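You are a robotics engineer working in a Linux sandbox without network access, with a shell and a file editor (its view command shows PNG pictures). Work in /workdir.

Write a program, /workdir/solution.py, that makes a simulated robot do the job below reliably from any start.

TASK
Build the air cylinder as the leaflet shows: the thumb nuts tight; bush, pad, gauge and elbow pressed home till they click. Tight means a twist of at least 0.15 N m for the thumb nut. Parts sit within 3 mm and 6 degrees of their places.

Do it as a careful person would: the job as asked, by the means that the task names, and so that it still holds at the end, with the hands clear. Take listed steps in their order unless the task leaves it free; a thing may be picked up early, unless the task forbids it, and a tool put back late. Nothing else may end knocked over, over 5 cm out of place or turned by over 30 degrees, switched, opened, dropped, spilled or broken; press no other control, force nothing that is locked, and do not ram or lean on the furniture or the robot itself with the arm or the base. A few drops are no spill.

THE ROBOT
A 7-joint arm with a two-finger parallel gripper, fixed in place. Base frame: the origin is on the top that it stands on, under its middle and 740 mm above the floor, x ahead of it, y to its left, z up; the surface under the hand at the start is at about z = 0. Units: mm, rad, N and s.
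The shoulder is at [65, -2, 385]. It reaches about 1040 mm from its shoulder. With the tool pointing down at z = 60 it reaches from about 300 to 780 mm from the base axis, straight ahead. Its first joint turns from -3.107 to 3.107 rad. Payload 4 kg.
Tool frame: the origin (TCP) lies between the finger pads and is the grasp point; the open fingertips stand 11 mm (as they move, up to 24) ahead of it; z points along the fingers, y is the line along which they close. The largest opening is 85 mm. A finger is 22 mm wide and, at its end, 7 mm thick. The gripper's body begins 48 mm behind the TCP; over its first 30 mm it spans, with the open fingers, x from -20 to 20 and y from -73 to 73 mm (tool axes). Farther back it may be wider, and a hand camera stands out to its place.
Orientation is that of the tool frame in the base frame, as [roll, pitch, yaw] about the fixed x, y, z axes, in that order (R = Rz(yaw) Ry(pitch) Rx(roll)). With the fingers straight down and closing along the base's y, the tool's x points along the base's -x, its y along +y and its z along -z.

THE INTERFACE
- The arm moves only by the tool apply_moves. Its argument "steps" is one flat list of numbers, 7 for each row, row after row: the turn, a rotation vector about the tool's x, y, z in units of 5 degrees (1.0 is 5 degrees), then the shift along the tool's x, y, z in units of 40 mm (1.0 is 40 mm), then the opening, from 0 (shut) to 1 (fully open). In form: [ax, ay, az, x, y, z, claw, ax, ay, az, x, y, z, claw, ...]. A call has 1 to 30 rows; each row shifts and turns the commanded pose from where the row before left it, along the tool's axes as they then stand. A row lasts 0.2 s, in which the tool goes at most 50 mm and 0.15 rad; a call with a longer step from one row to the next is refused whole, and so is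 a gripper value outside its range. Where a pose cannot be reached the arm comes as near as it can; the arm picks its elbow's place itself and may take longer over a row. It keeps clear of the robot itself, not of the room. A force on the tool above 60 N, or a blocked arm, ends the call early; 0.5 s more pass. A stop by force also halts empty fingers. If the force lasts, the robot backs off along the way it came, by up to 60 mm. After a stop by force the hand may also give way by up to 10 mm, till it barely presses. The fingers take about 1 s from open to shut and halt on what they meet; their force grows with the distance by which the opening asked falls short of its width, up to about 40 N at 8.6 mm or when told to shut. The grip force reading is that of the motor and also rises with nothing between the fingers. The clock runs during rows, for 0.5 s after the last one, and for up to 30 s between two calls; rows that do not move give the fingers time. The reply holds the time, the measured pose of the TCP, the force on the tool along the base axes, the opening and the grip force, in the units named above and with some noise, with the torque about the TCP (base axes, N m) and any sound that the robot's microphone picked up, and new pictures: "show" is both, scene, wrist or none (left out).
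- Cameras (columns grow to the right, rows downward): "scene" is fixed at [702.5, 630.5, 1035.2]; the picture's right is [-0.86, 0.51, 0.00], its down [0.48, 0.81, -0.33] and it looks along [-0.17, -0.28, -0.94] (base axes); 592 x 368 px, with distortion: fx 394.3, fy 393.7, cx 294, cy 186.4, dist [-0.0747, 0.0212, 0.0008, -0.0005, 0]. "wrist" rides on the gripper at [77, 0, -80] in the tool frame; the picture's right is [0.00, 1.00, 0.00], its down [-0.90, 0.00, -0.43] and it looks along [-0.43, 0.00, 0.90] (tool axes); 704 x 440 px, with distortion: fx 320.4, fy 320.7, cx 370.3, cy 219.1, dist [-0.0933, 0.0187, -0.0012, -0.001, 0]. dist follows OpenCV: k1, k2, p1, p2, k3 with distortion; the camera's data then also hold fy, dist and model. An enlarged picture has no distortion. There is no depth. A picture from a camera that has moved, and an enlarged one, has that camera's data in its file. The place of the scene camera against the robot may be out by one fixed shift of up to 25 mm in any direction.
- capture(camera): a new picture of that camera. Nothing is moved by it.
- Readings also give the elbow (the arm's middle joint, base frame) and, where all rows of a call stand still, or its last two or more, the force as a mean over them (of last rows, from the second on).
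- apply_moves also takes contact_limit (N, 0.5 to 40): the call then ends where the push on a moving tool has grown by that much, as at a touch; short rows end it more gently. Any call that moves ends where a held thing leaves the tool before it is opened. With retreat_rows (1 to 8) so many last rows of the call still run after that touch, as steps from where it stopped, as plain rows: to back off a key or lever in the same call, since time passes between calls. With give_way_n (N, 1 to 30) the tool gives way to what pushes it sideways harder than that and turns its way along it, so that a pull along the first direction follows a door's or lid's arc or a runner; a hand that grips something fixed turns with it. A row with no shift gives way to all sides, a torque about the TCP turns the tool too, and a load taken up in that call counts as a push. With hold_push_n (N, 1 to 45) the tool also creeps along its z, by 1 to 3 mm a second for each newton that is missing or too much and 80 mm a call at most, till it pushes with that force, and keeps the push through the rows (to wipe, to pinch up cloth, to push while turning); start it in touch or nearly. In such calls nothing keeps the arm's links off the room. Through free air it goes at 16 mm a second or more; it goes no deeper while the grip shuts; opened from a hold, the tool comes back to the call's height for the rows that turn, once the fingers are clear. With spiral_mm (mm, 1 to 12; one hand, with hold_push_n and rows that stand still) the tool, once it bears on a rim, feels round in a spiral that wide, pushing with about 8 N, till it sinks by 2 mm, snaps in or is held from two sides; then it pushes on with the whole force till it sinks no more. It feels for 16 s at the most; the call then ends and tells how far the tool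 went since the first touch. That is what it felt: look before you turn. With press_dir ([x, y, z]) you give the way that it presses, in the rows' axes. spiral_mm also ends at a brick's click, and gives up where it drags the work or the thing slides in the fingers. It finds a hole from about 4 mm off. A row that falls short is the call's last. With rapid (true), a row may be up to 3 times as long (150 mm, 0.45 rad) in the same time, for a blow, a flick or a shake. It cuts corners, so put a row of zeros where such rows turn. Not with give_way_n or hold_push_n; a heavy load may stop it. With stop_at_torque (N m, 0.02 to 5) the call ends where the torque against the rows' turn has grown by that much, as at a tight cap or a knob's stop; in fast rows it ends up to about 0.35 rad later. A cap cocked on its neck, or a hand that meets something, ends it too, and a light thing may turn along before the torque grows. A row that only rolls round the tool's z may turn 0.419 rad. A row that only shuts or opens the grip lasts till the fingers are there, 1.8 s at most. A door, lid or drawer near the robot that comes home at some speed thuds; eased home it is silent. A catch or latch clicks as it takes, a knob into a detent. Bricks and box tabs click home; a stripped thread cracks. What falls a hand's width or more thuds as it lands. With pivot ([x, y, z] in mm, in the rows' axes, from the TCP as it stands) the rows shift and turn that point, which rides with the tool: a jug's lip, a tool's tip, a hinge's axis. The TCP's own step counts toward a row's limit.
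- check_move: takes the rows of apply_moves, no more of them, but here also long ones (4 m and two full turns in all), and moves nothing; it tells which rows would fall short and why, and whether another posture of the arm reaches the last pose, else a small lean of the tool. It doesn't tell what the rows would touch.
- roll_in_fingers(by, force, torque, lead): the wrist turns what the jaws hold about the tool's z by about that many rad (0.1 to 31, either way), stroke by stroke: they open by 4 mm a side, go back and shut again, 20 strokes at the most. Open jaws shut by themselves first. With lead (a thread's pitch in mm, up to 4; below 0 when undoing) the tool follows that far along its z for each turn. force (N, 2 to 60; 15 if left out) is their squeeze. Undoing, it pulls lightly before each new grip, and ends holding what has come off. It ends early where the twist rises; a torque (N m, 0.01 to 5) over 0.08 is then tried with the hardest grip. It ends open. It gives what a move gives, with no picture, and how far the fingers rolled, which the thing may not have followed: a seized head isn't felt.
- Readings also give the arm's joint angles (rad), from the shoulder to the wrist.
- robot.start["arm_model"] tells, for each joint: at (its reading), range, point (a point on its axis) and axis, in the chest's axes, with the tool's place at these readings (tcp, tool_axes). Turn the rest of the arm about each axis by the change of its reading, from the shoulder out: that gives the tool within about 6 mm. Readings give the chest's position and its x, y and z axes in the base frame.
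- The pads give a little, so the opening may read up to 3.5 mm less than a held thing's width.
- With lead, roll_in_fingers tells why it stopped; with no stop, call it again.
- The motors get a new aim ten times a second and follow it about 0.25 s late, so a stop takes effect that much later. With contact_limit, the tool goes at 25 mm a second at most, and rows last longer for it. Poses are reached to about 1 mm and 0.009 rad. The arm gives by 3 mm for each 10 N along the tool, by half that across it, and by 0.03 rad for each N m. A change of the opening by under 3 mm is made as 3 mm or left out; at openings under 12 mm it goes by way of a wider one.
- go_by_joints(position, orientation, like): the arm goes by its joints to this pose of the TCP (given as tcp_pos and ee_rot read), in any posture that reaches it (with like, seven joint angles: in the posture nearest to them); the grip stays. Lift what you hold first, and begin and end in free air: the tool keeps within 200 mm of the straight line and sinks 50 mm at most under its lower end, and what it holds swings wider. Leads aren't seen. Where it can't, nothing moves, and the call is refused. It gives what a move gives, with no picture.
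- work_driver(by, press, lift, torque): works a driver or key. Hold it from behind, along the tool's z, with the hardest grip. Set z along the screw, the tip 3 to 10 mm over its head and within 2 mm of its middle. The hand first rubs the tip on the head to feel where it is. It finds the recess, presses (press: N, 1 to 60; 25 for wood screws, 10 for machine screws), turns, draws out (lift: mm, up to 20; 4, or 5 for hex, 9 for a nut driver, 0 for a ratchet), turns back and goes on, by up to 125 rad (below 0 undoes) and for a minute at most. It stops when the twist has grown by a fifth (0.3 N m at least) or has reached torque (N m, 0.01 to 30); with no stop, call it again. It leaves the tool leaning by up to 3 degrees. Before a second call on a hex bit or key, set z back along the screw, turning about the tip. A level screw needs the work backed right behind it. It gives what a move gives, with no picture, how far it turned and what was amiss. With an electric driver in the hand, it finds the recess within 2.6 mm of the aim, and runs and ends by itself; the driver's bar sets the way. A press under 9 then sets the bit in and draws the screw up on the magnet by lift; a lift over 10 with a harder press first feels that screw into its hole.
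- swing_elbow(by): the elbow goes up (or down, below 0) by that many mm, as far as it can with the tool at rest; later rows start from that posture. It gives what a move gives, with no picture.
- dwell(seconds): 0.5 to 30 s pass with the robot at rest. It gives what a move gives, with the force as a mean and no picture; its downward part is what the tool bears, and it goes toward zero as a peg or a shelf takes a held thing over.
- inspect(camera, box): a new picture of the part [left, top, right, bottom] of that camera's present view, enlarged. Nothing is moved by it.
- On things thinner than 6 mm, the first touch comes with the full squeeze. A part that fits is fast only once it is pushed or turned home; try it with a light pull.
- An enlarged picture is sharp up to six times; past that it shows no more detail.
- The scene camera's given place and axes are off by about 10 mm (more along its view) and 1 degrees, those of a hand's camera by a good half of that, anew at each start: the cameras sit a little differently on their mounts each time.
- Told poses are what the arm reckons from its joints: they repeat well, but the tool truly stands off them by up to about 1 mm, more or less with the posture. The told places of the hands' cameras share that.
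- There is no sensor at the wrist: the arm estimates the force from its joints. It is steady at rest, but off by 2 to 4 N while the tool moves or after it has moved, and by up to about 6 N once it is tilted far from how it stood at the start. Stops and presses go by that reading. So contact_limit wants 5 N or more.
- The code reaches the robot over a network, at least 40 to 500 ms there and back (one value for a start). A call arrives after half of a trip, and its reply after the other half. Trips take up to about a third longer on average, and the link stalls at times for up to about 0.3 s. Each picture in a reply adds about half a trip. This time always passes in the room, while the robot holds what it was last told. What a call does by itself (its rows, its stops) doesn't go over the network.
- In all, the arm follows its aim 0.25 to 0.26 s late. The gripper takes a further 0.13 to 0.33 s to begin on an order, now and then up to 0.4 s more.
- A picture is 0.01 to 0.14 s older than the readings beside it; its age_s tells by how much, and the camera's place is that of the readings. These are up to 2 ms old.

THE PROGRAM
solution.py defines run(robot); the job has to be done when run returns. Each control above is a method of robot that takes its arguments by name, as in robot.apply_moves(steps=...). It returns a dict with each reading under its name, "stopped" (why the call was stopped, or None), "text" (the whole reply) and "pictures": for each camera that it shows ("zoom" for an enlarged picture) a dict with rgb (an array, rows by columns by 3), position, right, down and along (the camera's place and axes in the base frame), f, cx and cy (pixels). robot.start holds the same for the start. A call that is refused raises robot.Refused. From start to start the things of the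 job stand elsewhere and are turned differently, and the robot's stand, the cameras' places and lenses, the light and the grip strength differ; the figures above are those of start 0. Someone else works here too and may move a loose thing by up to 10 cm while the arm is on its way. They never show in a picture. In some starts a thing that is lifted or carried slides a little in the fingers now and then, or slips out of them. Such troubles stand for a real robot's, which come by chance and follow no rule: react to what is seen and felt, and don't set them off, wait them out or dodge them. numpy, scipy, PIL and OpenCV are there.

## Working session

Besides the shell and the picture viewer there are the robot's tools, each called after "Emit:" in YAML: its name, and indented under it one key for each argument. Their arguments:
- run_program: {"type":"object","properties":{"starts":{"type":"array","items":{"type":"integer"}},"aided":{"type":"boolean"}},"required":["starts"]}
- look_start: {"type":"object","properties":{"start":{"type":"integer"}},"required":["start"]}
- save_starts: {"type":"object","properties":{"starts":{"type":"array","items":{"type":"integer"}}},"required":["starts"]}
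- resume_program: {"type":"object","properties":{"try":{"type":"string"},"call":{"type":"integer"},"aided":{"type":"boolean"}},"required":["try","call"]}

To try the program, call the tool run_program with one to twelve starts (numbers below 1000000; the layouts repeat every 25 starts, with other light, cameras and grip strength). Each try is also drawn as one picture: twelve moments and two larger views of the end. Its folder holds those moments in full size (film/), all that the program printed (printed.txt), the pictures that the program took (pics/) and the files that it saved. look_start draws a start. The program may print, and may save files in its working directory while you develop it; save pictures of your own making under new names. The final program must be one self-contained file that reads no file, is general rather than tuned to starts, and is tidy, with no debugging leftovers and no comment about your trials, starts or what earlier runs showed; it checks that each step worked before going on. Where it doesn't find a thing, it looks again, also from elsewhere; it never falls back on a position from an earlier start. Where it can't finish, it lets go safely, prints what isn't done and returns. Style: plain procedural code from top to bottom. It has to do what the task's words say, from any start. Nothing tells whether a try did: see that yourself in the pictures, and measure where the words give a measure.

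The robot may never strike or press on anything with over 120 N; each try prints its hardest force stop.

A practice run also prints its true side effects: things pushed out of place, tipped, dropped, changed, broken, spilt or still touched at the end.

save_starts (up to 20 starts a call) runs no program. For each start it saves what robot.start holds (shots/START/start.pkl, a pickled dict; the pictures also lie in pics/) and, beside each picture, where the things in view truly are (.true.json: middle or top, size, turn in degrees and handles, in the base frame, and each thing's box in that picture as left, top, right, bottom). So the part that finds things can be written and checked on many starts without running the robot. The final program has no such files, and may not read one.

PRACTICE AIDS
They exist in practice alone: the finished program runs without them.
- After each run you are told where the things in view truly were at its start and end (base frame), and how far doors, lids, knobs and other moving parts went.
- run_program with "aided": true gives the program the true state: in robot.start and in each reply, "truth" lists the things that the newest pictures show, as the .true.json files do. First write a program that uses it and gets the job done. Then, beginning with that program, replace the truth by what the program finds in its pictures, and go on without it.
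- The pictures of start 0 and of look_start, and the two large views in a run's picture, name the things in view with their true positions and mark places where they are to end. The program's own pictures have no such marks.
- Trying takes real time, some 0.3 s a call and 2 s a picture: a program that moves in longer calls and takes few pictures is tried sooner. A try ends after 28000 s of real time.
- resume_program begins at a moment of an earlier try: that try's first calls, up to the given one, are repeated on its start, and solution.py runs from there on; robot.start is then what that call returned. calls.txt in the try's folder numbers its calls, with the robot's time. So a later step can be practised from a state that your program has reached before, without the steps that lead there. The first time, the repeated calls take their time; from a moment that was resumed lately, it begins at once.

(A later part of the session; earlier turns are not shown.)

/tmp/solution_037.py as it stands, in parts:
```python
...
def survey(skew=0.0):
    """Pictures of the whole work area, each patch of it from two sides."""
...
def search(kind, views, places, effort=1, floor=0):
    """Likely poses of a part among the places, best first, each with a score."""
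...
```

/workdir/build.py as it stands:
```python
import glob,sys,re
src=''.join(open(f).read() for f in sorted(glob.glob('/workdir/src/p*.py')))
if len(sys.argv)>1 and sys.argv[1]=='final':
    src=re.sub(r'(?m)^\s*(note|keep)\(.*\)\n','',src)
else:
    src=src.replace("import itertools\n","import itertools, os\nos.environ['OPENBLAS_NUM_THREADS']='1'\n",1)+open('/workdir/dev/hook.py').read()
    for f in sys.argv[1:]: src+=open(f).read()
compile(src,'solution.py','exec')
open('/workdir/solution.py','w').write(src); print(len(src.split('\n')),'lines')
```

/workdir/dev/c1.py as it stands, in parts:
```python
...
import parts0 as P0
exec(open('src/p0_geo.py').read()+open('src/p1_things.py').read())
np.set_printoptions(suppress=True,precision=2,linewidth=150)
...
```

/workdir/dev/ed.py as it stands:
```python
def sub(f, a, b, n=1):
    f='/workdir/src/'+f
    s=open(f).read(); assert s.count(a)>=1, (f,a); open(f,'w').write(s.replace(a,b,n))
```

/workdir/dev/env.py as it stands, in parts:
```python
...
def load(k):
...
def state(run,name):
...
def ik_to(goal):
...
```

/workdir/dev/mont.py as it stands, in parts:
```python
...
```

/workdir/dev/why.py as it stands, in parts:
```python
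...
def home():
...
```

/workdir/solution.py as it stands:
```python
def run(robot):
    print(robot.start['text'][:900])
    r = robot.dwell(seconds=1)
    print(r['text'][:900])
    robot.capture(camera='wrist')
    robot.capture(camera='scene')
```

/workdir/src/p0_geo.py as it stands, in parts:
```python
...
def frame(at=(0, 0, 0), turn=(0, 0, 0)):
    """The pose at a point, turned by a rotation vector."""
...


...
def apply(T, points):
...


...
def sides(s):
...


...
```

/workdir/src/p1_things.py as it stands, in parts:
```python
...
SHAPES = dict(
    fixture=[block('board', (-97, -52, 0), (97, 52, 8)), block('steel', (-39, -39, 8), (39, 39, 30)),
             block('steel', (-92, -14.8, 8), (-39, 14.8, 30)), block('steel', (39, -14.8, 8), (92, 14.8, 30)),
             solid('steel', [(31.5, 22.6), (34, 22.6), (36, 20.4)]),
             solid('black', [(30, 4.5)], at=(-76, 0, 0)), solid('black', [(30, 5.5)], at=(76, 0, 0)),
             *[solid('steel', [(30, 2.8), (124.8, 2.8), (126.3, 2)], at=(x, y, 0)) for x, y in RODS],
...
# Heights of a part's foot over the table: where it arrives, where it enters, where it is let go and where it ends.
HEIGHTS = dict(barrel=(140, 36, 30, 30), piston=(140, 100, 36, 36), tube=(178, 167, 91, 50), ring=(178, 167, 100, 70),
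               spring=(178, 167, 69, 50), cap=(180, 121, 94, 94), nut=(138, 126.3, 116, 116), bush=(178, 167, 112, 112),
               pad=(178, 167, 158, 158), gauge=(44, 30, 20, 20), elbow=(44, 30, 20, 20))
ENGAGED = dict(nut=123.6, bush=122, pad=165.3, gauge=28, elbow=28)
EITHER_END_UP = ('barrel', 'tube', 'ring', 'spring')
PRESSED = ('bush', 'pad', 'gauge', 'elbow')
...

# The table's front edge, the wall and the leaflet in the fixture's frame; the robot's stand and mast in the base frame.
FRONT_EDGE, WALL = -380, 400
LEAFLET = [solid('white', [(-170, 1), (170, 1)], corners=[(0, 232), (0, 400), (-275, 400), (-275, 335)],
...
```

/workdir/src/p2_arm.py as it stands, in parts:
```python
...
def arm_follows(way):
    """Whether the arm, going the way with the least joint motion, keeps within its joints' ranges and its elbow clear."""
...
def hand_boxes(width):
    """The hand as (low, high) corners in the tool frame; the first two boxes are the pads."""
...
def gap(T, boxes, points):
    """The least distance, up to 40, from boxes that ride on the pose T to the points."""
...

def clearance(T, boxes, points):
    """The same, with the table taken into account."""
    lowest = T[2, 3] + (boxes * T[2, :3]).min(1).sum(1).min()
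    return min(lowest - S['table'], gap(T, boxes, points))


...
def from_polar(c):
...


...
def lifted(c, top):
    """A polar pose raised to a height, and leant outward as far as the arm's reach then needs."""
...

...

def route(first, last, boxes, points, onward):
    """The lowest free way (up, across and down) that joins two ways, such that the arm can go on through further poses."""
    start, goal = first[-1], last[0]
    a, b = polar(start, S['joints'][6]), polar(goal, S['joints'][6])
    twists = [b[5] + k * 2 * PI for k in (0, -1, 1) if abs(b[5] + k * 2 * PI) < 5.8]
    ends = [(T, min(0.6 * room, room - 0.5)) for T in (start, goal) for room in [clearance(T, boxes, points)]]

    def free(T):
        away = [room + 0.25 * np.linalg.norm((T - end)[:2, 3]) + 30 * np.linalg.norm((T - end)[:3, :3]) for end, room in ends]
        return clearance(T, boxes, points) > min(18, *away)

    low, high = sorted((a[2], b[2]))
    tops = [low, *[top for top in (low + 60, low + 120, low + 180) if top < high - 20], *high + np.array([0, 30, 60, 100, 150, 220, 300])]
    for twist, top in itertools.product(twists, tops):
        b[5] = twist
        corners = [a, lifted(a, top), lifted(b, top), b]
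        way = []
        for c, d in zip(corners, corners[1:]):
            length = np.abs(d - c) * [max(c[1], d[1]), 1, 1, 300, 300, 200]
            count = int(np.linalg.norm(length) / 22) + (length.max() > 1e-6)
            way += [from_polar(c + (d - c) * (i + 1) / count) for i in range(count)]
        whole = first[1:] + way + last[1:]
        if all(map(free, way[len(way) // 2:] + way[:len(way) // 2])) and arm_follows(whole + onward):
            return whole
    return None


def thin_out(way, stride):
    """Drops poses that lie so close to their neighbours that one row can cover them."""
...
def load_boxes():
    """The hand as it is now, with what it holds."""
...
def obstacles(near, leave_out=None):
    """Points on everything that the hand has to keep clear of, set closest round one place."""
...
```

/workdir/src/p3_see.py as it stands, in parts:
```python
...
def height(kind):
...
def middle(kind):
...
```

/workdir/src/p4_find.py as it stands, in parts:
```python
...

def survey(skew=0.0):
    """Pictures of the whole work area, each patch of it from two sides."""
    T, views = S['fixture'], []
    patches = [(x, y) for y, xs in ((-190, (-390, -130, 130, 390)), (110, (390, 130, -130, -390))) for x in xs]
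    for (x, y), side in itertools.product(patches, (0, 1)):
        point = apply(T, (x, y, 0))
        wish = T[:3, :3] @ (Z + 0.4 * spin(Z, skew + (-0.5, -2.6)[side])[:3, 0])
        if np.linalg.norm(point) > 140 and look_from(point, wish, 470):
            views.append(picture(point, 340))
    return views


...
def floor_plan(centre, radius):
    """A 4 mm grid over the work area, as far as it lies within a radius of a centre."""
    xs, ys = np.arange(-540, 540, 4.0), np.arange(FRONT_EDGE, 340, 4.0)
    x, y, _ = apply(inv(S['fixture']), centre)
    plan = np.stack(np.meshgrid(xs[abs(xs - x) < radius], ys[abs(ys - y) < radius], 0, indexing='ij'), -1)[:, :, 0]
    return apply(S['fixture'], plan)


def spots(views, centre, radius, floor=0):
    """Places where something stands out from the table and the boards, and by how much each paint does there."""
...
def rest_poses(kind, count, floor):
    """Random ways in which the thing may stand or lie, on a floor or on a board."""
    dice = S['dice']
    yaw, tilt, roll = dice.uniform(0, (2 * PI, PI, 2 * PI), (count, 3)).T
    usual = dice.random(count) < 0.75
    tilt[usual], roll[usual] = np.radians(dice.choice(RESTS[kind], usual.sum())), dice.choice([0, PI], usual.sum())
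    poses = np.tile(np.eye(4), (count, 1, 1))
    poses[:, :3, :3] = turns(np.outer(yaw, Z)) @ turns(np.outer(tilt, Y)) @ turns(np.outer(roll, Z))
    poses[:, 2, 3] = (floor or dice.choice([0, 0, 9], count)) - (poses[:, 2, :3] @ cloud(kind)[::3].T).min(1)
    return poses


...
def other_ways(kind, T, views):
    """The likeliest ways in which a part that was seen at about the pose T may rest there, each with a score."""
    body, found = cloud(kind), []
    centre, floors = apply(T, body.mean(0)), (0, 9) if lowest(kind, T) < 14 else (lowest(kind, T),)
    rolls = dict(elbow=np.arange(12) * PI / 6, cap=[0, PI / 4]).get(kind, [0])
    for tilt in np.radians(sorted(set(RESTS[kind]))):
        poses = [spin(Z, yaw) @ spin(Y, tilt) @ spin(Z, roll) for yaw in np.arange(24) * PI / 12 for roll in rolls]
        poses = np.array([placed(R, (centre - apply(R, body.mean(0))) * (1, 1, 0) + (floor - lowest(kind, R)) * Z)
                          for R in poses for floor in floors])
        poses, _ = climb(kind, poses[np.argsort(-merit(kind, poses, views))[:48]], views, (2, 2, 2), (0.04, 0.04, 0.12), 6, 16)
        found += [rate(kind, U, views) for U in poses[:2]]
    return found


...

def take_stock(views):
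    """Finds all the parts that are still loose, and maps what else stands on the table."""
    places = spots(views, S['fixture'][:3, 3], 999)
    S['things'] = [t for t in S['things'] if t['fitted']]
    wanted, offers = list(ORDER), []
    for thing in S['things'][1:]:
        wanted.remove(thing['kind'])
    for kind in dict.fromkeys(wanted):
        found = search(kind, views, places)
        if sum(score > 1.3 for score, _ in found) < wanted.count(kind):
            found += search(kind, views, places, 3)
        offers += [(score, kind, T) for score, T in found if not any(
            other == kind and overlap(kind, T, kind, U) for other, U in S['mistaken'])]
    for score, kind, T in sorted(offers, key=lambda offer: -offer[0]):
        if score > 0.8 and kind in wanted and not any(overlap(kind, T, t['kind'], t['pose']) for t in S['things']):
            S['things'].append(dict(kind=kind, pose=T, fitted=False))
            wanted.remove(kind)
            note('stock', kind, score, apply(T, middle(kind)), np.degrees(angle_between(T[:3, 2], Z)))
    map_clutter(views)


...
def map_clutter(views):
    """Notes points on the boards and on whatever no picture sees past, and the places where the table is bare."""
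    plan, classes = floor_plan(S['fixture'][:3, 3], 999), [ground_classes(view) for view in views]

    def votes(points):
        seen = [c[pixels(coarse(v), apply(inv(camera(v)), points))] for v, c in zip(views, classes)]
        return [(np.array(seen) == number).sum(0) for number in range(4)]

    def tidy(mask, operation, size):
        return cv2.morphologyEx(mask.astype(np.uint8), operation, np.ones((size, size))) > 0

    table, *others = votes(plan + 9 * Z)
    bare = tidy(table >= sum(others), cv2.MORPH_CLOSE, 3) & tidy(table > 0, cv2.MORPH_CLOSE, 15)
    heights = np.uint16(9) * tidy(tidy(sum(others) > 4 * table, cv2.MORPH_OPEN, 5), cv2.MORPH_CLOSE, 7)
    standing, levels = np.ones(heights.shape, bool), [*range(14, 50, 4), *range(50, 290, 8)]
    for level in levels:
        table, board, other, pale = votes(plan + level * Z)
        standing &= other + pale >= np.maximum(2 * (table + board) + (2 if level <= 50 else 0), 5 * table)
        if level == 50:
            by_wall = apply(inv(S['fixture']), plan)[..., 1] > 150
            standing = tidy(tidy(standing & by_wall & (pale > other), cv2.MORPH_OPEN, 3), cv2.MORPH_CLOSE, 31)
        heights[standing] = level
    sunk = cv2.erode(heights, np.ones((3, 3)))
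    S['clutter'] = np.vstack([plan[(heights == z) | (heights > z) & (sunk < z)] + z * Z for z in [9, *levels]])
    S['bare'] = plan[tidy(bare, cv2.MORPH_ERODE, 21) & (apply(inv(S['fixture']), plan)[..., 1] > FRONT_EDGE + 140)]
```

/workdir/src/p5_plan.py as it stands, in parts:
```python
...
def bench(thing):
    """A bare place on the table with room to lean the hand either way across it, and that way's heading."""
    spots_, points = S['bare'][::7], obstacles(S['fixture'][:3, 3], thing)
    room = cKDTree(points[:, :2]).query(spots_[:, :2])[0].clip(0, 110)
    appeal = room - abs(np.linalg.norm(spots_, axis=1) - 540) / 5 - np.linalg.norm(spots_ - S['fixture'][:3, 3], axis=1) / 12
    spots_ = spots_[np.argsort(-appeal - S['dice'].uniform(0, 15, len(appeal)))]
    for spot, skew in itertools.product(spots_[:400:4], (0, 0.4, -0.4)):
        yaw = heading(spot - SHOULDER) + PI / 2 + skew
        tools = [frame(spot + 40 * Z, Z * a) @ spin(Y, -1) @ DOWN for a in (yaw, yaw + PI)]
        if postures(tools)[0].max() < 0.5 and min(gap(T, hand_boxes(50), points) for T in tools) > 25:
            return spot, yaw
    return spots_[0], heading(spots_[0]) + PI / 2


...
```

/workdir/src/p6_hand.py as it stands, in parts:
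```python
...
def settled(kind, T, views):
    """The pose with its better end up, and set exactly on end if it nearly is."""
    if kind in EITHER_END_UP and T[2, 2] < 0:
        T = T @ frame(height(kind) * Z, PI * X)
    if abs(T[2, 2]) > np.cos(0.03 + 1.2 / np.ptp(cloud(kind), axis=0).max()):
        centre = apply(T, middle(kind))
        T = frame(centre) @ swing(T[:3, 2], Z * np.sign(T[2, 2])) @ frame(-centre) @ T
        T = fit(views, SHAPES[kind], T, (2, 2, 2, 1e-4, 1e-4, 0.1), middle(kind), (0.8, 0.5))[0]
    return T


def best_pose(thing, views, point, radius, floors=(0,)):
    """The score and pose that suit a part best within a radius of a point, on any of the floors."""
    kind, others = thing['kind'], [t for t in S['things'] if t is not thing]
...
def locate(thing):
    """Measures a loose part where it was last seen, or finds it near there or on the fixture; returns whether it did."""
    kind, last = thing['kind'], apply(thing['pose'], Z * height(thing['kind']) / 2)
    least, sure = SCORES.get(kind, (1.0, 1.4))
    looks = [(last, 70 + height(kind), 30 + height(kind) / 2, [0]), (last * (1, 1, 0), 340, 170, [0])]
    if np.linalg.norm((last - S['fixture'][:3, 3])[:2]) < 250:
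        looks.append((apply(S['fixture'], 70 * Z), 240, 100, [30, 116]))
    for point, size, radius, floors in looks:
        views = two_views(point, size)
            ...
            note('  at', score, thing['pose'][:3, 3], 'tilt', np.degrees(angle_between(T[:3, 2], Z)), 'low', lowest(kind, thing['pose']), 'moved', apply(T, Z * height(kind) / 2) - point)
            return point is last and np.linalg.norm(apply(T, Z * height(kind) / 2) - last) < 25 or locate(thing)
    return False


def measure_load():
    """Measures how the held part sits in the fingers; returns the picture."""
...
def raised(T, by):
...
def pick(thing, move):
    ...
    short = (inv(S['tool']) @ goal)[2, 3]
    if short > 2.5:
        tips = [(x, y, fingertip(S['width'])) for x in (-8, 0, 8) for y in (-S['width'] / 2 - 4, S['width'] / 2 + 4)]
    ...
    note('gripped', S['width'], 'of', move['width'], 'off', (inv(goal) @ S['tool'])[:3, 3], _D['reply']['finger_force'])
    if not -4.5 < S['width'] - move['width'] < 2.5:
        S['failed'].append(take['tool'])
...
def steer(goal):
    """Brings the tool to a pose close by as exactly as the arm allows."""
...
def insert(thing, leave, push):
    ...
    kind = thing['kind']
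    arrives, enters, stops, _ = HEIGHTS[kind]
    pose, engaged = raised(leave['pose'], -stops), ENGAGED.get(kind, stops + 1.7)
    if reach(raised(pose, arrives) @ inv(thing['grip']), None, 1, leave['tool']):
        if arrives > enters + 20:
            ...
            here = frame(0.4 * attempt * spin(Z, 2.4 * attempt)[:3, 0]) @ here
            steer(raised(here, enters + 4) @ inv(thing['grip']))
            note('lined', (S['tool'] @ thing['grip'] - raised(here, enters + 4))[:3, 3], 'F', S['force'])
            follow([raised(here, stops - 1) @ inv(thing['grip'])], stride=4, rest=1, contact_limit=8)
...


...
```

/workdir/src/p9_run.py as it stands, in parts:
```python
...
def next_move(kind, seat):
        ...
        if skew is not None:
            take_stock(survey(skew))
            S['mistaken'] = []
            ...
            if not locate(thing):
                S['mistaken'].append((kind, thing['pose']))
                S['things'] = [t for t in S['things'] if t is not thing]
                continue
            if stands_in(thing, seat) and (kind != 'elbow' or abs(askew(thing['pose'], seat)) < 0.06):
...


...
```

Emit:
resume_program:
  try: "037_start243"
  call: 164

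```text
start 243: the program ran to its end; ended at 338 s after 3 calls; force stops 0; side effects: none; picture: runs/038_start243/film.png
truly, at the start (base frame, mm): clear barrel middle [375.0, 391.0, 40.0], turned -82.0 degrees; stop tube middle [570.0, 409.0, 10.0], turned 0.0 degrees; bumper ring middle [499.0, 284.0, 10.0], turned 22.0 degrees; return spring middle [547.0, 46.0, 22.0], turned 113.0 degrees; front cap middle [665.0, 351.0, 17.0], turned -24.0 degrees; thumb nut middle [751.0, 48.0, 11.0], turned 123.0 degrees; thumb nut middle [538.0, 109.0, 11.0], turned -18.0 degrees; thumb nut middle [699.0, 68.0, 11.0], turned 79.0 degrees; thumb nut middle [566.0, 341.0, 11.0], turned 21.0 degrees; guide bush middle [479.0, 358.0, 13.0], turned 111.0 degrees; rod pad middle [774.0, 275.0, 19.0], turned -99.0 degrees; small gauge middle [833.0, 56.0, 17.0], turned -64.0 degrees; port elbow middle [866.0, 397.0, 9.0], turned 22.0 degrees
truly, at the end (base frame, mm): clear barrel middle [571.0, 227.0, 65.0], turned 160.0 degrees; piston middle [571.0, 227.0, 102.0], turned -169.0 degrees; stop tube middle [570.0, 409.0, 10.0], turned 0.0 degrees; bumper ring middle [224.0, 474.0, 5.0], turned 68.0 degrees; return spring middle [547.0, 46.0, 22.0], turned 113.0 degrees; front cap middle [665.0, 351.0, 17.0], turned -24.0 degrees; thumb nut middle [751.0, 48.0, 11.0], turned 123.0 degrees; thumb nut middle [538.0, 109.0, 11.0], turned -18.0 degrees; thumb nut middle [699.0, 68.0, 11.0], turned 79.0 degrees; thumb nut middle [566.0, 341.0, 11.0], turned 21.0 degrees; guide bush middle [479.0, 358.0, 13.0], turned 111.0 degrees; rod pad middle [774.0, 275.0, 19.0], turned -99.0 degrees; small gauge middle [833.0, 56.0, 17.0], turned -64.0 degrees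; port elbow middle [866.0, 397.0, 9.0], turned 22.0 degrees; air cylinder leaflet middle [553.0, 536.0, 133.0], turned 0.0 degrees; piston board middle [318.0, 250.0, 14.0], turned -1.0 degrees
clock: 336.2
tcp_pos: [570.4, 402.2, 38.8]
ee_rot: [3.138, 0.26, -1.576]
wrist_force: [-1.4, 0.0, 0.8]
torque: [0.05, -0.18, 0.04]
grip_width: 38.8
finger_force: 0.0
joint angles: [0.747, 1.162, 0.382, 1.229, -0.833, 0.806, -1.588]
elbow: [347.9, 258.9, 550.0]
joints allow a turn about the tool's z of: [1.571, -5.76]
chest position: [0.1, -0.1, 384.7]
chest axes: [[1.0, 0.0, 0.0], [0.0, 1.0, 0.0], [0.0, 0.0, 1.0]]
clock: 337.8
tcp_pos: [570.4, 402.2, 39.0]
ee_rot: [3.138, 0.26, -1.576]
wrist_force: [-1.4, 0.0, 0.9]
mean force: [-1.39, 0.04, 0.83]
torque: [0.06, -0.18, 0.06]
grip_width: 38.8
finger_force: 0.0
joint angles: [0.747, 1.161, 0.382, 1.229, -0.833, 0.806, -1.588]
elbow: [347.8, 258.0, 550.0]
chest position: [0.1, -0.1, 384.7]
chest axes: [[1.0, 0.0, 0.0], [0.0, 1.0, 0.0], [0.0, 0.0, 1.0]]
```

```bash
cd /workdir && cp /tmp/solution_037.py solution.py && cat > /tmp/g.py <<'E'
import glob,re,collections,numpy as np,pickle
D=collections.defaultdict(list)
for run in sorted(glob.glob('/workdir/runs/03[567]*')):
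    fz=pickle.load(open(run+'/survey.pkl','rb'))['S']['fixture'][2,3]
    L=open(run+'/log.txt').read().split('\n'); kind=None
    for i,l in enumerate(L):
        m=re.search(r'\] locate (\w+)',l)
        if m: kind=m.group(1)
        m=re.search(r'  at .* tilt ([\d.]+) low ([-\d.]+)',l)
        if m:
            tilt,low=map(float,m.groups())
            D[kind,tilt<3 or tilt>177].append((low,fz,run[-12:]))
for k,v in sorted(D.items()):
    d=np.array([x[0] for x in v]); d=d[d<15]; 
    if not len(d): continue
    e=np.where(d>4.5,d-9,d)
    print(k,len(v),np.percentile(e,[0,10,50,90,100]).round(1),[(x[0],x[2][-9:]) for x in v if x[0]<15 and min(abs(x[0]),abs(x[0]-9))>1.5][:8])
print(np.percentile([x[1] for v in D.values() for x in v],[0,10,50,90,100]))
E
python3 /tmp/g.py
```

```text
('barrel', False) 11 [-2.3 -1.4  0.5  0.7  0.8] [(-2.31, '_start223')]
('barrel', True) 26 [-1.3 -0.5 -0.1  0.4  1.4] []
('bush', False) 3 [-0.5 -0.3  0.3  0.5  0.6] []
('bush', True) 32 [-0.7 -0.3  0.6  1.1  1.6] [(1.56, '_start200')]
('cap', False) 4 [-3.6 -2.7 -0.1  0.5  0.5] [(5.42, '_start219')]
('cap', True) 26 [-1.6 -0.6 -0.1  0.5  2.2] [(2.17, '35_start6'), (-1.63, '_start218')]
('elbow', False) 126 [-2.1 -0.9 -0.2  0.5  1.7] [(1.74, '_start200'), (-2.12, '_start218'), (7.14, '_start219'), (7.25, '_start219')]
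('elbow', True) 38 [-1.1 -0.5 -0.   0.5  0.6] []
('gauge', False) 1 [0.1 0.1 0.1 0.1 0.1] []
('gauge', True) 27 [-1.  -0.5  0.2  0.9  1.9] [(10.91, '_start200')]
('nut', False) 43 [-2.8 -0.9  0.   1.   2.4] [(-2.43, '5_start16'), (-2.75, '5_start21'), (-1.73, '35_start5'), (2.43, '_start221')]
('nut', True) 151 [-8.5 -0.6  0.1  0.7  2.8] [(7.04, '35_start5'), (6.9, '35_start5'), (2.18, '_start200'), (10.52, '_start200'), (2.83, '_start208'), (-8.54, '_start214')]
('pad', False) 1 [0.4 0.4 0.4 0.4 0.4] []
('pad', True) 31 [-0.8 -0.4  0.1  0.4  1.9] [(1.87, '_start200')]
('piston', False) 11 [-11.8  -3.5  -1.3  -0.1   0.2] [(-1.57, '5_start14'), (-11.84, '5_start21'), (-1.64, '35_start6'), (-1.55, '35_start7'), (-3.5, '_start214')]
('piston', True) 40 [-1.2 -0.4  0.   0.7  1.9] [(1.88, '_start200')]
('ring', False) 8 [-1.8 -0.8  0.1  1.1  1.6] [(-1.81, '5_start12'), (1.55, '_start243')]
('ring', True) 32 [-0.6 -0.3  0.2  0.8  1.2] []
('spring', False) 3 [-0.9 -0.9 -0.9  0.7  1.2] []
('spring', True) 31 [0.4 0.8 1.4 3.2 4.8] [(11.01, '5_start12'), (11.83, '5_start15'), (3.47, '5_start21'), (2.18, '35_start7'), (13.8, '_start200'), (11.0, '_start202'), (2.75, '_start203'), (3.25, '_start205')]
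('tube', False) 7 [-1.1 -0.8 -0.5  0.1  0.2] []
('tube', True) 42 [-2.  -0.8  0.   0.7  2.6] [(10.56, '_start222'), (6.96, '_start223'), (2.55, '_start243'), (1.9, '_start243')]
[-0.80378924 -0.65436079 -0.19205278  0.15987105  0.77485804]
```

```bash
cd /workdir && cp -r src /tmp/src_037 && python3 - <<'E'
exec(open('/workdir/dev/ed.py').read())
# deeper grip on the tube
sub('p1_things.py',"tube=(178, 167, 91, 50)","tube=(178, 167, 96, 50)")
sub('p1_things.py',"""# The table's front edge, the wall and the leaflet in the fixture's frame; the robot's stand and mast in the base frame.
FRONT_EDGE, WALL = -380, 400""","""# The table's front edge, the wall and the leaflet in the fixture's frame; the robot's stand and mast in the base frame.
FRONT_EDGE, WALL = -380, 400""")
sub('p1_things.py',"""EITHER_END_UP =""","""BOARD = 9
EITHER_END_UP =""")
# underside
sub('p2_arm.py','''def clearance(T, boxes, points):
    """The same, with the table taken into account."""
    lowest = T[2, 3] + (boxes * T[2, :3]).min(1).sum(1).min()
    return min(lowest - S['table'], gap(T, boxes, points))
''','''def underside(T, boxes):
    """The height of the lowest corner of boxes that ride on the pose T."""
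    return T[2, 3] + (boxes * T[2, :3]).min(1).sum(1).min()


def clearance(T, boxes, points):
    """The least distance, up to 40, from such boxes to the points and the table."""
    return min(underside(T, boxes) - S['table'], gap(T, boxes, points))
''')
sub('p2_arm.py','''def route(first, last, boxes, points, onward):
    """The lowest free way (up, across and down) that joins two ways, such that the arm can go on through further poses."""
''','''def skimming(a, b, top, free):
    """Corners of a way between two polar poses that rises toward a top only when the things on the way call for it."""
    corners, level = [a], a[2]
    steps = np.linspace(a, b, 3 + int(np.linalg.norm((from_polar(a) - from_polar(b))[:2, 3]) / 25))
    steps[:, 2] = a[2]
    for c, after in zip(steps, steps[1:]):
        while level < top and not all(free(from_polar(lifted(d, level))) for d in (c, after)):
            level = min(top, level + 20)
        corners += [lifted(c, level), lifted(after, level)]
    return corners + [b]


def route(first, last, boxes, points, onward):
    """The lowest free way (up, across and down) that joins two ways, such that the arm can go on through further poses."""
''')
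sub('p2_arm.py','''    low, high = sorted((a[2], b[2]))
    tops = [low, *[top for top in (low + 60, low + 120, low + 180) if top < high - 20], *high + np.array([0, 30, 60, 100, 150, 220, 300])]
    for twist, top in itertools.product(twists, tops):
        b[5] = twist
        corners = [a, lifted(a, top), lifted(b, top), b]
        way = []
        for c, d in zip(corners, corners[1:]):
            length = np.abs(d - c) * [max(c[1], d[1]), 1, 1, 300, 300, 200]
            count = int(np.linalg.norm(length) / 22) + (length.max() > 1e-6)
            way += [from_polar(c + (d - c) * (i + 1) / count) for i in range(count)]
        whole = first[1:] + way + last[1:]
        if all(map(free, way[len(way) // 2:] + way[:len(way) // 2])) and arm_follows(whole + onward):
            return whole
    return None
''','''    def through(corners):
        way = []
        for c, d in zip(corners, corners[1:]):
            length = np.abs(d - c) * [max(c[1], d[1]), 1, 1, 300, 300, 200]
            count = int(np.linalg.norm(length) / 22) + (length.max() > 1e-6)
            way += [from_polar(c + (d - c) * (i + 1) / count) for i in range(count)]
        whole, half = first[1:] + way + last[1:], len(way) // 2
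        return whole if all(map(free, way[half:] + way[:half])) and arm_follows(whole + onward) else None

    low, high = sorted((a[2], b[2]))
    tops = [low, *[top for top in (low + 60, low + 120, low + 180) if top < high - 20]]
    for twist, top in itertools.product(twists, tops + [high + rise for rise in (0, 30, 60, 100, 150, 220, 300)]):
        b[5] = twist
        way = through([a, lifted(a, top), lifted(b, top), b])
        if way is not None:
            return S['held'] and top > a[2] + 25 and through(skimming(a, b, top, free)) or way
    return None
''')
# floor snapping
sub('p6_hand.py','''    """The pose with its better end up, and set exactly on end if it nearly is."""''','''    """The pose with its better end up, and set exactly on end, on the table or a board, if it nearly is."""''')
sub('p6_hand.py','''        T = fit(views, SHAPES[kind], T, (2, 2, 2, 1e-4, 1e-4, 0.1), middle(kind), (0.8, 0.5))[0]
''','''        T = fit(views, SHAPES[kind], T, (2, 2, 2, 1e-4, 1e-4, 0.1), middle(kind), (0.8, 0.5))[0]
        foot = T[2, 3] + min(0, T[2, 2]) * height(kind)
        for floor in (0, BOARD):
            if abs(floor - foot) < 3.5:
                T = raised(T, floor - foot)
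''')
sub('p6_hand.py','''    """Measures a loose part where it was last seen, or finds it near there or on the fixture; returns whether it did."""''','''    """Measures a loose part where it was last seen, or finds it near there or on the fixture; else strikes it off."""''')
sub('p6_hand.py','''< 25 or locate(thing)
    return False
''','''< 25 or locate(thing)
    S['mistaken'].append((kind, thing['pose']))
    S['things'] = [t for t in S['things'] if t is not thing]
    return False
''')
sub('p9_run.py','''                S['mistaken'].append((kind, thing['pose']))
                S['things'] = [t for t in S['things'] if t is not thing]
''','')
sub('p6_hand.py','''    if not -4.5 < S['width'] - move['width'] < 2.5:''','''    if not -2.9 < S['width'] - move['width'] < 2.5 or (inv(S['tool']) @ goal)[2, 3] > 2.2:''')
sub('p6_hand.py',"    if short > 2.5:","    if short > 2.2:")
sub('p6_hand.py','''    arrives, enters, stops, _ = HEIGHTS[kind]
    pose, engaged = raised(leave['pose'], -stops), ENGAGED.get(kind, stops + 1.7)
''','''    arrives, enters, planned, ends = HEIGHTS[kind]
    pose, hand = raised(leave['pose'], -planned), hand_boxes(S['width'])
''')
sub('p6_hand.py','''            steer(raised(here, enters + 4) @ inv(thing['grip']))
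''','''            lower = underside(leave['tool'], hand) - underside(leave['pose'] @ inv(thing['grip']), hand)
            stops = planned + (max(0, lower) if planned > ends else 0)
            engaged = ENGAGED.get(kind, stops + 1.7)
            steer(raised(here, enters + 4) @ inv(thing['grip']))
''')
# benches in front
sub('p5_plan.py','''    appeal = room - abs(np.linalg.norm(spots_, axis=1) - 540) / 5 - np.linalg.norm(spots_ - S['fixture'][:3, 3], axis=1) / 12
''','''    own = apply(inv(S['fixture']), spots_)
    appeal = room - abs(np.linalg.norm(spots_, axis=1) - 540) / 5 - np.linalg.norm(own, axis=1) / 12 - own[:, 1].clip(0) / 3
''')
# wider search
sub('p4_find.py','''def survey(skew=0.0):
    """Pictures of the whole work area, each patch of it from two sides."""
    T, views = S['fixture'], []
    patches = [(x, y) for y, xs in ((-190, (-390, -130, 130, 390)), (110, (390, 130, -130, -390))) for x in xs]
''','''def survey(skew=0.0):
    """Pictures of the work area, each patch of it from two sides; with a skew, from other sides and up to the wall."""
    T, views = S['fixture'], []
    patches = [(x, y) for y, xs in ((-190, (-390, -130, 130, 390)), (110, (390, 130, -130, -390))) for x in xs]
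    patches += [(-380, 300), (380, 300)] if skew else []
''')
sub('p4_find.py','''    """A 4 mm grid over the work area, as far as it lies within a radius of a centre."""
    xs, ys = np.arange(-540, 540, 4.0), np.arange(FRONT_EDGE, 340, 4.0)
''','''    """A 4 mm grid over the table, as far as it lies within a radius of a centre."""
    xs, ys = np.arange(-640, 640, 4.0), np.arange(FRONT_EDGE, WALL + 30, 4.0)
''')
sub('p4_find.py','''def take_stock(views):
    """Finds all the parts that are still loose, and maps what else stands on the table."""
    places = spots(views, S['fixture'][:3, 3], 999)
''','''def take_stock(views, radius=540):
    """Finds all the parts that are still loose, and maps what else stands on the table."""
    places = spots(views, apply(S['fixture'], -200 * Y), radius)
''')
sub('p4_find.py',"floor_plan(S['fixture'][:3, 3], 999), [ground","floor_plan(apply(S['fixture'], -200 * Y), 540), [ground")
sub('p9_run.py',"take_stock(survey(skew))","take_stock(survey(skew), 640)")
sub('p4_find.py',"dice.choice([0, 0, 9], count)","dice.choice([0, 0, BOARD], count)")
sub('p4_find.py',"(0, 9) if lowest","(0, BOARD) if lowest")
E
grep -n "9" src/p4_find.py | grep -n "np.uint16(9)\|9 \* Z\|\[9," ; python3 build.py; cat dev/why.py; cat dev/h2.py | head -60
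```

```text
10:282:    table, *others = votes(plan + 9 * Z)
11:284:    heights = np.uint16(9) * tidy(tidy(sum(others) > 4 * table, cv2.MORPH_OPEN, 5), cv2.MORPH_CLOSE, 7)
13:294:    S['clutter'] = np.vstack([plan[(heights == z) | (heights > z) & (sunk < z)] + z * Z for z in [9, *levels]])
2104 lines
def why_follows(way):
    joints, now, (low, high) = S['joints'], S['joints'], np.transpose(S['arm']['range'])
    for n,goal in enumerate(way):
        for _ in range(2):
            T, points, axes = links(joints)
            J = np.c_[np.cross(axes, T[:3, 3] - points), axes].T
            step = J.T @ np.linalg.solve(J @ J.T + 1e-6 * np.eye(6), np.r_[(goal - T)[:3, 3], turn_of(goal @ inv(T))])
            joints = joints + step
        why=[(joints < low + 0.05).any() or (joints > high - 0.05).any(),abs(step).max() > 0.05,abs(joints[2]) > max(1.3, abs(now[2]) + 0.1),joints[5] * np.sign(now[5]) < min(0.08, abs(now[5]) - 0.03),min(((S['room'] - p) ** 2).sum(1).min() for p in (points[3], (points[3] + points[5]) / 2)) < 85 ** 2]
        if any(why): print('   fail',n,len(way),np.array(why,int),joints); return False
    print('   ok',joints)
    return True
def home():
    bearing = heading(apply(S['fixture'], (0, -100, 0)) - SHOULDER)
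    S['joints']=np.array([bearing,.42,0,1.38,0,1.33,0]); S['tool']=links(S['joints'])[0]
def try_route(goal,then,opening=None,leads=(0,60,140)):
    global arm_follows
    af=arm_follows; arm_follows=why_follows
    boxes = load_boxes() if opening is None else np.vstack([load_boxes(), hand_boxes(opening)[:10]])
    pts=obstacles(goal[:3,3]); onward=between(goal, then, 1 + int(np.linalg.norm((then - goal)[:3, 3]) / 20))
    print('clear',clearance(goal,boxes,pts),[len(way_out(goal,l,boxes,pts)) for l in (60,140)],postures([goal,then]))
    for lead in leads:
        r=route(way_out(S['tool'],lead,boxes,pts),way_out(goal,lead,boxes,pts)[::-1],boxes,pts,onward); print(lead,r is not None)
        if r is not None: break
    arm_follows=af
exec(open('/workdir/dev/env.py').read())
cv2.setNumThreads(1)
GT,_=pickle.load(open('data/gt.pkl','rb'))
for k in map(int,sys.argv[1:]):
    S.pop('yaws',None); d=load(k); furnish(S['fixture']); S['table']=0; S['held']=None
    S['things']=[dict(kind='fixture',pose=S['fixture'],fitted=True)]+[dict(kind=o[0],pose=o[1],fitted=False) for o in GT[k]]
    for t in S['things'][1:]:
        T=t['pose']; kind=t['kind']
        if kind in EITHER_END_UP and T[2,2]<0: T=T@frame(Z*height(kind),X*PI)
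        if abs(T[2,2])>np.cos(.16) and kind not in('barrel',):
            c=apply(T,middle(kind)); T=swing(T[:3,2],Z*np.sign(T[2,2]))@T; T[:3,3]+=c-apply(T,middle(kind))
        l=lowest(kind,T); T[2,3]+=(9 if l>4.5 else 0)-l; t['pose']=T
    map_clutter(d['views']); out=[]; t0=time.time(); rods=list(RODS)
    for kind in ORDER:
        if os.environ.get('ONLY',kind)!=kind:
            th=next(t for t in S['things'] if t['kind']==kind and not t['fitted']); xy=rods.pop(0) if kind=='nut' else dict(gauge=(-76,0),elbow=(76,0)).get(kind,(0,0))
            th.update(pose=S['fixture']@frame((*xy,HEIGHTS[kind][3])),fitted=True); continue
        th=next(t for t in S['things'] if t['kind']==kind and not t['fitted'])
        xy=rods.pop(0) if kind=='nut' else dict(gauge=(-76,0),elbow=(76,0)).get(kind,(0,0))
        seat=S['fixture']@frame((*xy,HEIGHTS[kind][3])); steps=[]
        for i in range(7):
            move=plan_move(th,seat)
            if not move:
                m=plan_drag(th)
                if m: steps.append('DRAG%s@%d'%((m['shift']@S['fixture'][:3,:3]).astype(int)[:2],np.degrees(angle_between(m['tool'][:3,2],-Z)))); th['pose']=frame(m['shift'])@th['pose']; continue
            if not move: steps.append('FAIL'+str(apply(inv(S['fixture']),th['pose'][:3,3]).astype(int))+f"r{np.linalg.norm(th['pose'][:2,3]):.0f}"); break
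            if move['to']=='front':
                y=askew(th['pose'],seat); y=np.sign(y)*(int(abs(y)*12/PI+1.7)-len(move['way'])+1)*PI/12+0.08*np.sign(y); steps.append('SW%d(%d)'%(round(np.degrees(angle_between(move['way'][0][:3,2],-Z))),np.degrees(y))); th['pose']=frame(2*Z)@seat@spin(Z,y); continue
            a,b,c=move['take'],move['leave'],move['cost']; final=move['to']=='seat'; th['left']=move['to']
            la,lb=[int(round(np.degrees(angle_between(x['tool'][:3,2],-Z)))) for x in (a,b)]
            steps.append(f"{la}>{lb}{'B%d'%round(np.degrees(angle_between(b['pose'][:3,2],Z))) if move['to']=='bench' else ''}{'P%d'%round(np.degrees(turn_of(inv(seat)@b['pose'])[2])) if move['to']=='port' else ''}:{c:.1f}")
            if final: break
            T=b['pose'].copy(); T[2,3]-=lowest(kind,T)*(move['to']!='port'); th['pose']=T
        if len(steps)>2 or 'FAIL' in steps[-1] or c>4.2 or kind=='elbow': out.append(kind+' '+' '.join(steps))
        th.update(pose=seat,fitted=True)
    print(k,f'{time.time()-t0:.0f}s',' | '.join(out),'yaws',np.degrees([min(S.get('yaws',[0])),max(S.get('yaws',[0]))]).round(),flush=True)
```

```bash
cd /workdir && python3 - <<'E'
exec(open('/workdir/dev/ed.py').read())
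sub('p4_find.py',"votes(plan + 9 * Z)","votes(plan + BOARD * Z)")
sub('p4_find.py',"np.uint16(9) *","np.uint16(BOARD) *")
sub('p4_find.py',"for z in [9, *levels]","for z in [BOARD, *levels]")
E
cat > /tmp/e.py <<'E'
exec(open('/workdir/dev/env.py').read()); exec(open('/workdir/dev/why.py').read())
for run in ('037_start211','037_start209'):
  for f in sorted(glob.glob(f'/workdir/runs/{run}/in_*.pkl'),key=os.path.getmtime):
    name=os.path.basename(f)[:-4]; d=state(run,name); m=d['move']; kind=name[3:].rstrip('0123456789')
    th=[t for t in S['things'] if t['kind']==kind and not t['fitted'] and 'source' in t]
    th=min(th,key=lambda t: np.linalg.norm(t['pose']-m['leave']['pose']))
    home(); S['width']=m['width']; S['held']=th
    ik_to(raised(m['take']['tool'],26)@frame(-30*Z))
    goal=raised(m['leave']['tool'],HEIGHTS[kind][0]-HEIGHTS[kind][2]); boxes=load_boxes(); pts=obstacles(goal[:3,3]); t0=time.time()
    way=route([S['tool']],[goal],boxes,pts,[])
    if way is None: print(name,None); continue
    w=thin_out(way,30)
    print(name,f'{time.time()-t0:.1f}s',[(int(np.linalg.norm((T-goal)[:2,3])),int(underside(T,boxes))) for T in w])
E
python3 /tmp/e.py
```

```text
in_barrel81 0.3s [(388, 77), (388, 99), (388, 121), (388, 143), (388, 165), (388, 186), (388, 208), (388, 230), (388, 252), (388, 274), (388, 295), (376, 295), (364, 295), (364, 315), (352, 315), (341, 315), (329, 315), (317, 315), (305, 315), (294, 315), (282, 315), (270, 315), (259, 315), (247, 315), (235, 315), (224, 315), (212, 315), (200, 315), (189, 315), (177, 315), (166, 315), (155, 315), (143, 315), (132, 315), (121, 315), (109, 315), (98, 315), (87, 315), (76, 315), (65, 315), (54, 315), (43, 315), (32, 315), (21, 315), (10, 315), (0, 315), (0, 296), (0, 276), (0, 257), (0, 237), (0, 217), (0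, 198), (0, 178), (0, 159), (0, 139)]
in_piston129 0.2s [(303, 44), (280, 44), (257, 44), (234, 44), (211, 44), (189, 44), (167, 44), (145, 44), (123, 44), (123, 64), (102, 64), (102, 84), (102, 104), (102, 124), (102, 144), (81, 144), (60, 144), (39, 144), (19, 144), (0, 144), (0, 128)]
in_tube155 0.3s [(175, 49), (152, 49), (130, 49), (108, 49), (108, 69), (108, 89), (86, 89), (86, 109), (86, 129), (86, 149), (64, 149), (42, 149), (42, 169), (42, 189), (21, 189), (0, 189), (0, 166)]
in_barrel77 0.1s [(160, 56), (149, 56), (138, 56), (127, 56), (117, 56), (106, 56), (106, 76), (106, 96), (106, 116), (106, 136), (106, 156), (95, 156), (85, 156), (74, 156), (63, 156), (53, 156), (42, 156), (31, 156), (21, 156), (10, 156), (0, 156), (0, 140)]
in_piston104 0.2s [(243, 54), (223, 54), (202, 54), (182, 54), (160, 54), (139, 54), (116, 54), (94, 54), (94, 74), (94, 94), (94, 114), (94, 134), (94, 154), (71, 154), (47, 154), (24, 154), (0, 154), (0, 138)]
in_tube129 0.3s [(300, 57), (279, 57), (258, 57), (237, 57), (215, 57), (192, 57), (170, 57), (147, 57), (123, 57), (99, 57), (99, 77), (75, 77), (75, 97), (75, 117), (75, 137), (75, 157), (50, 157), (50, 177), (25, 177), (0, 177), (0, 167)]
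in_ring154 0.2s [(127, 75), (127, 95), (99, 95), (90, 95), (90, 115), (90, 135), (72, 135), (72, 155), (54, 155), (54, 175), (36, 175), (36, 195), (9, 195), (0, 195), (0, 177)]
in_spring181 0.2s [(109, 56), (109, 76), (91, 76), (91, 96), (91, 116), (91, 136), (91, 156), (73, 156), (55, 156), (55, 176), (55, 196), (37, 196), (18, 196), (0, 196), (0, 178)]
in_cap215 0.4s [(330, 20), (308, 20), (308, 42), (308, 64), (308, 85), (308, 107), (308, 129), (308, 150), (308, 172), (308, 194), (308, 216), (308, 237), (308, 259), (286, 260), (264, 260), (242, 261), (219, 261), (197, 261), (175, 261), (153, 261), (131, 261), (109, 261), (87, 261), (65, 261), (43, 261), (21, 261), (0, 262), (0, 240), (0, 219), (0, 197), (0, 175), (0, 154), (0, 132)]
in_nut242 0.2s [(117, 75), (117, 95), (117, 115), (117, 135), (110, 135), (104, 135), (97, 135), (97, 155), (90, 155), (84, 155), (77, 155), (77, 175), (70, 175), (64, 175), (57, 175), (57, 195), (51, 195), (44, 195), (38, 195), (31, 195), (25, 195), (18, 195), (12, 195), (6, 195), (0, 195), (0, 176), (0, 157), (0, 138)]
in_nut287 0.2s [(64, 83), (64, 103), (47, 103), (47, 123), (47, 143), (23, 143), (0, 143), (0, 137)]
in_nut335 0.2s [(102, 75), (86, 75), (86, 95), (69, 95), (69, 115), (52, 115), (52, 135), (35, 135), (35, 155), (8, 155), (0, 155), (0, 137)]
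in_nut383 0.3s [(405, 66), (405, 86), (405, 107), (405, 128), (405, 149), (405, 170), (405, 190), (392, 190), (380, 190), (368, 190), (356, 190), (344, 190), (333, 190), (321, 191), (309, 191), (297, 191), (286, 192), (274, 192), (262, 193), (251, 193), (239, 193), (228, 194), (216, 194), (205, 195), (194, 195), (182, 195), (171, 195), (160, 194), (149, 194), (138, 193), (127, 193), (116, 193), (105, 192), (94, 192), (84, 191), (73, 191), (62, 191), (52, 190), (41, 190), (31, 190), (20, 190), (10, 190), (0, 191), (0, 171), (0, 151), (0, 131)]
in_bush700 0.4s [(314, 60), (295, 60), (276, 60), (256, 60), (236, 60), (215, 60), (193, 60), (171, 60), (148, 60), (124, 60), (124, 80), (101, 80), (101, 100), (101, 120), (101, 140), (76, 140), (76, 160), (51, 160), (51, 180), (26, 180), (0, 180), (0, 174)]
in_pad734 0.2s [(139, 65), (119, 65), (99, 65), (99, 85), (99, 105), (79, 105), (79, 125), (79, 145), (79, 165), (59, 165), (59, 185), (39, 185), (19, 185), (0, 185), (0, 177)]
in_gauge771 0.6s [(194, 71), (188, 70), (183, 70), (178, 70), (172, 70), (172, 90), (172, 110), (172, 130), (172, 150), (167, 150), (161, 150), (156, 151), (151, 151), (151, 171), (145, 171), (140, 172), (134, 172), (129, 173), (124, 173), (118, 173), (113, 173), (107, 173), (107, 193), (102, 194), (97, 194), (91, 194), (86, 193), (80, 193), (75, 193), (70, 193), (64, 193), (59, 192), (53, 192), (48, 191), (43, 191), (37, 191), (32, 190), (26, 190), (21, 190), (16, 190), (10, 190), (5, 190), (0, 191), (0, 169), (0, 148), (0, 126), (0, 105), (0, 83), (0, 62), (0, 40)]
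in_elbow823 0.2s [(258, 46), (258, 64), (258, 82), (249, 80), (240, 78), (231, 76), (223, 75), (213, 73), (204, 72), (195, 71), (186, 70), (177, 70), (167, 69), (158, 69), (148, 69), (139, 70), (129, 70), (120, 70), (110, 70), (100, 69), (90, 68), (80, 68), (70, 67), (60, 67), (50, 67), (40, 67), (30, 67), (20, 68), (10, 68), (0, 69), (0, 55), (0, 40)]
in_elbow843 0.0s [(6, 68), (5, 64), (4, 59), (3, 54), (2, 50), (1, 45), (0, 40)]
```

```bash
cd /workdir && python3 build.py && python3 -c "import ast;ast.parse(open('solution.py').read())" && python3 -m pyflakes solution.py 2>/dev/null | head
```

```text
2104 lines
```

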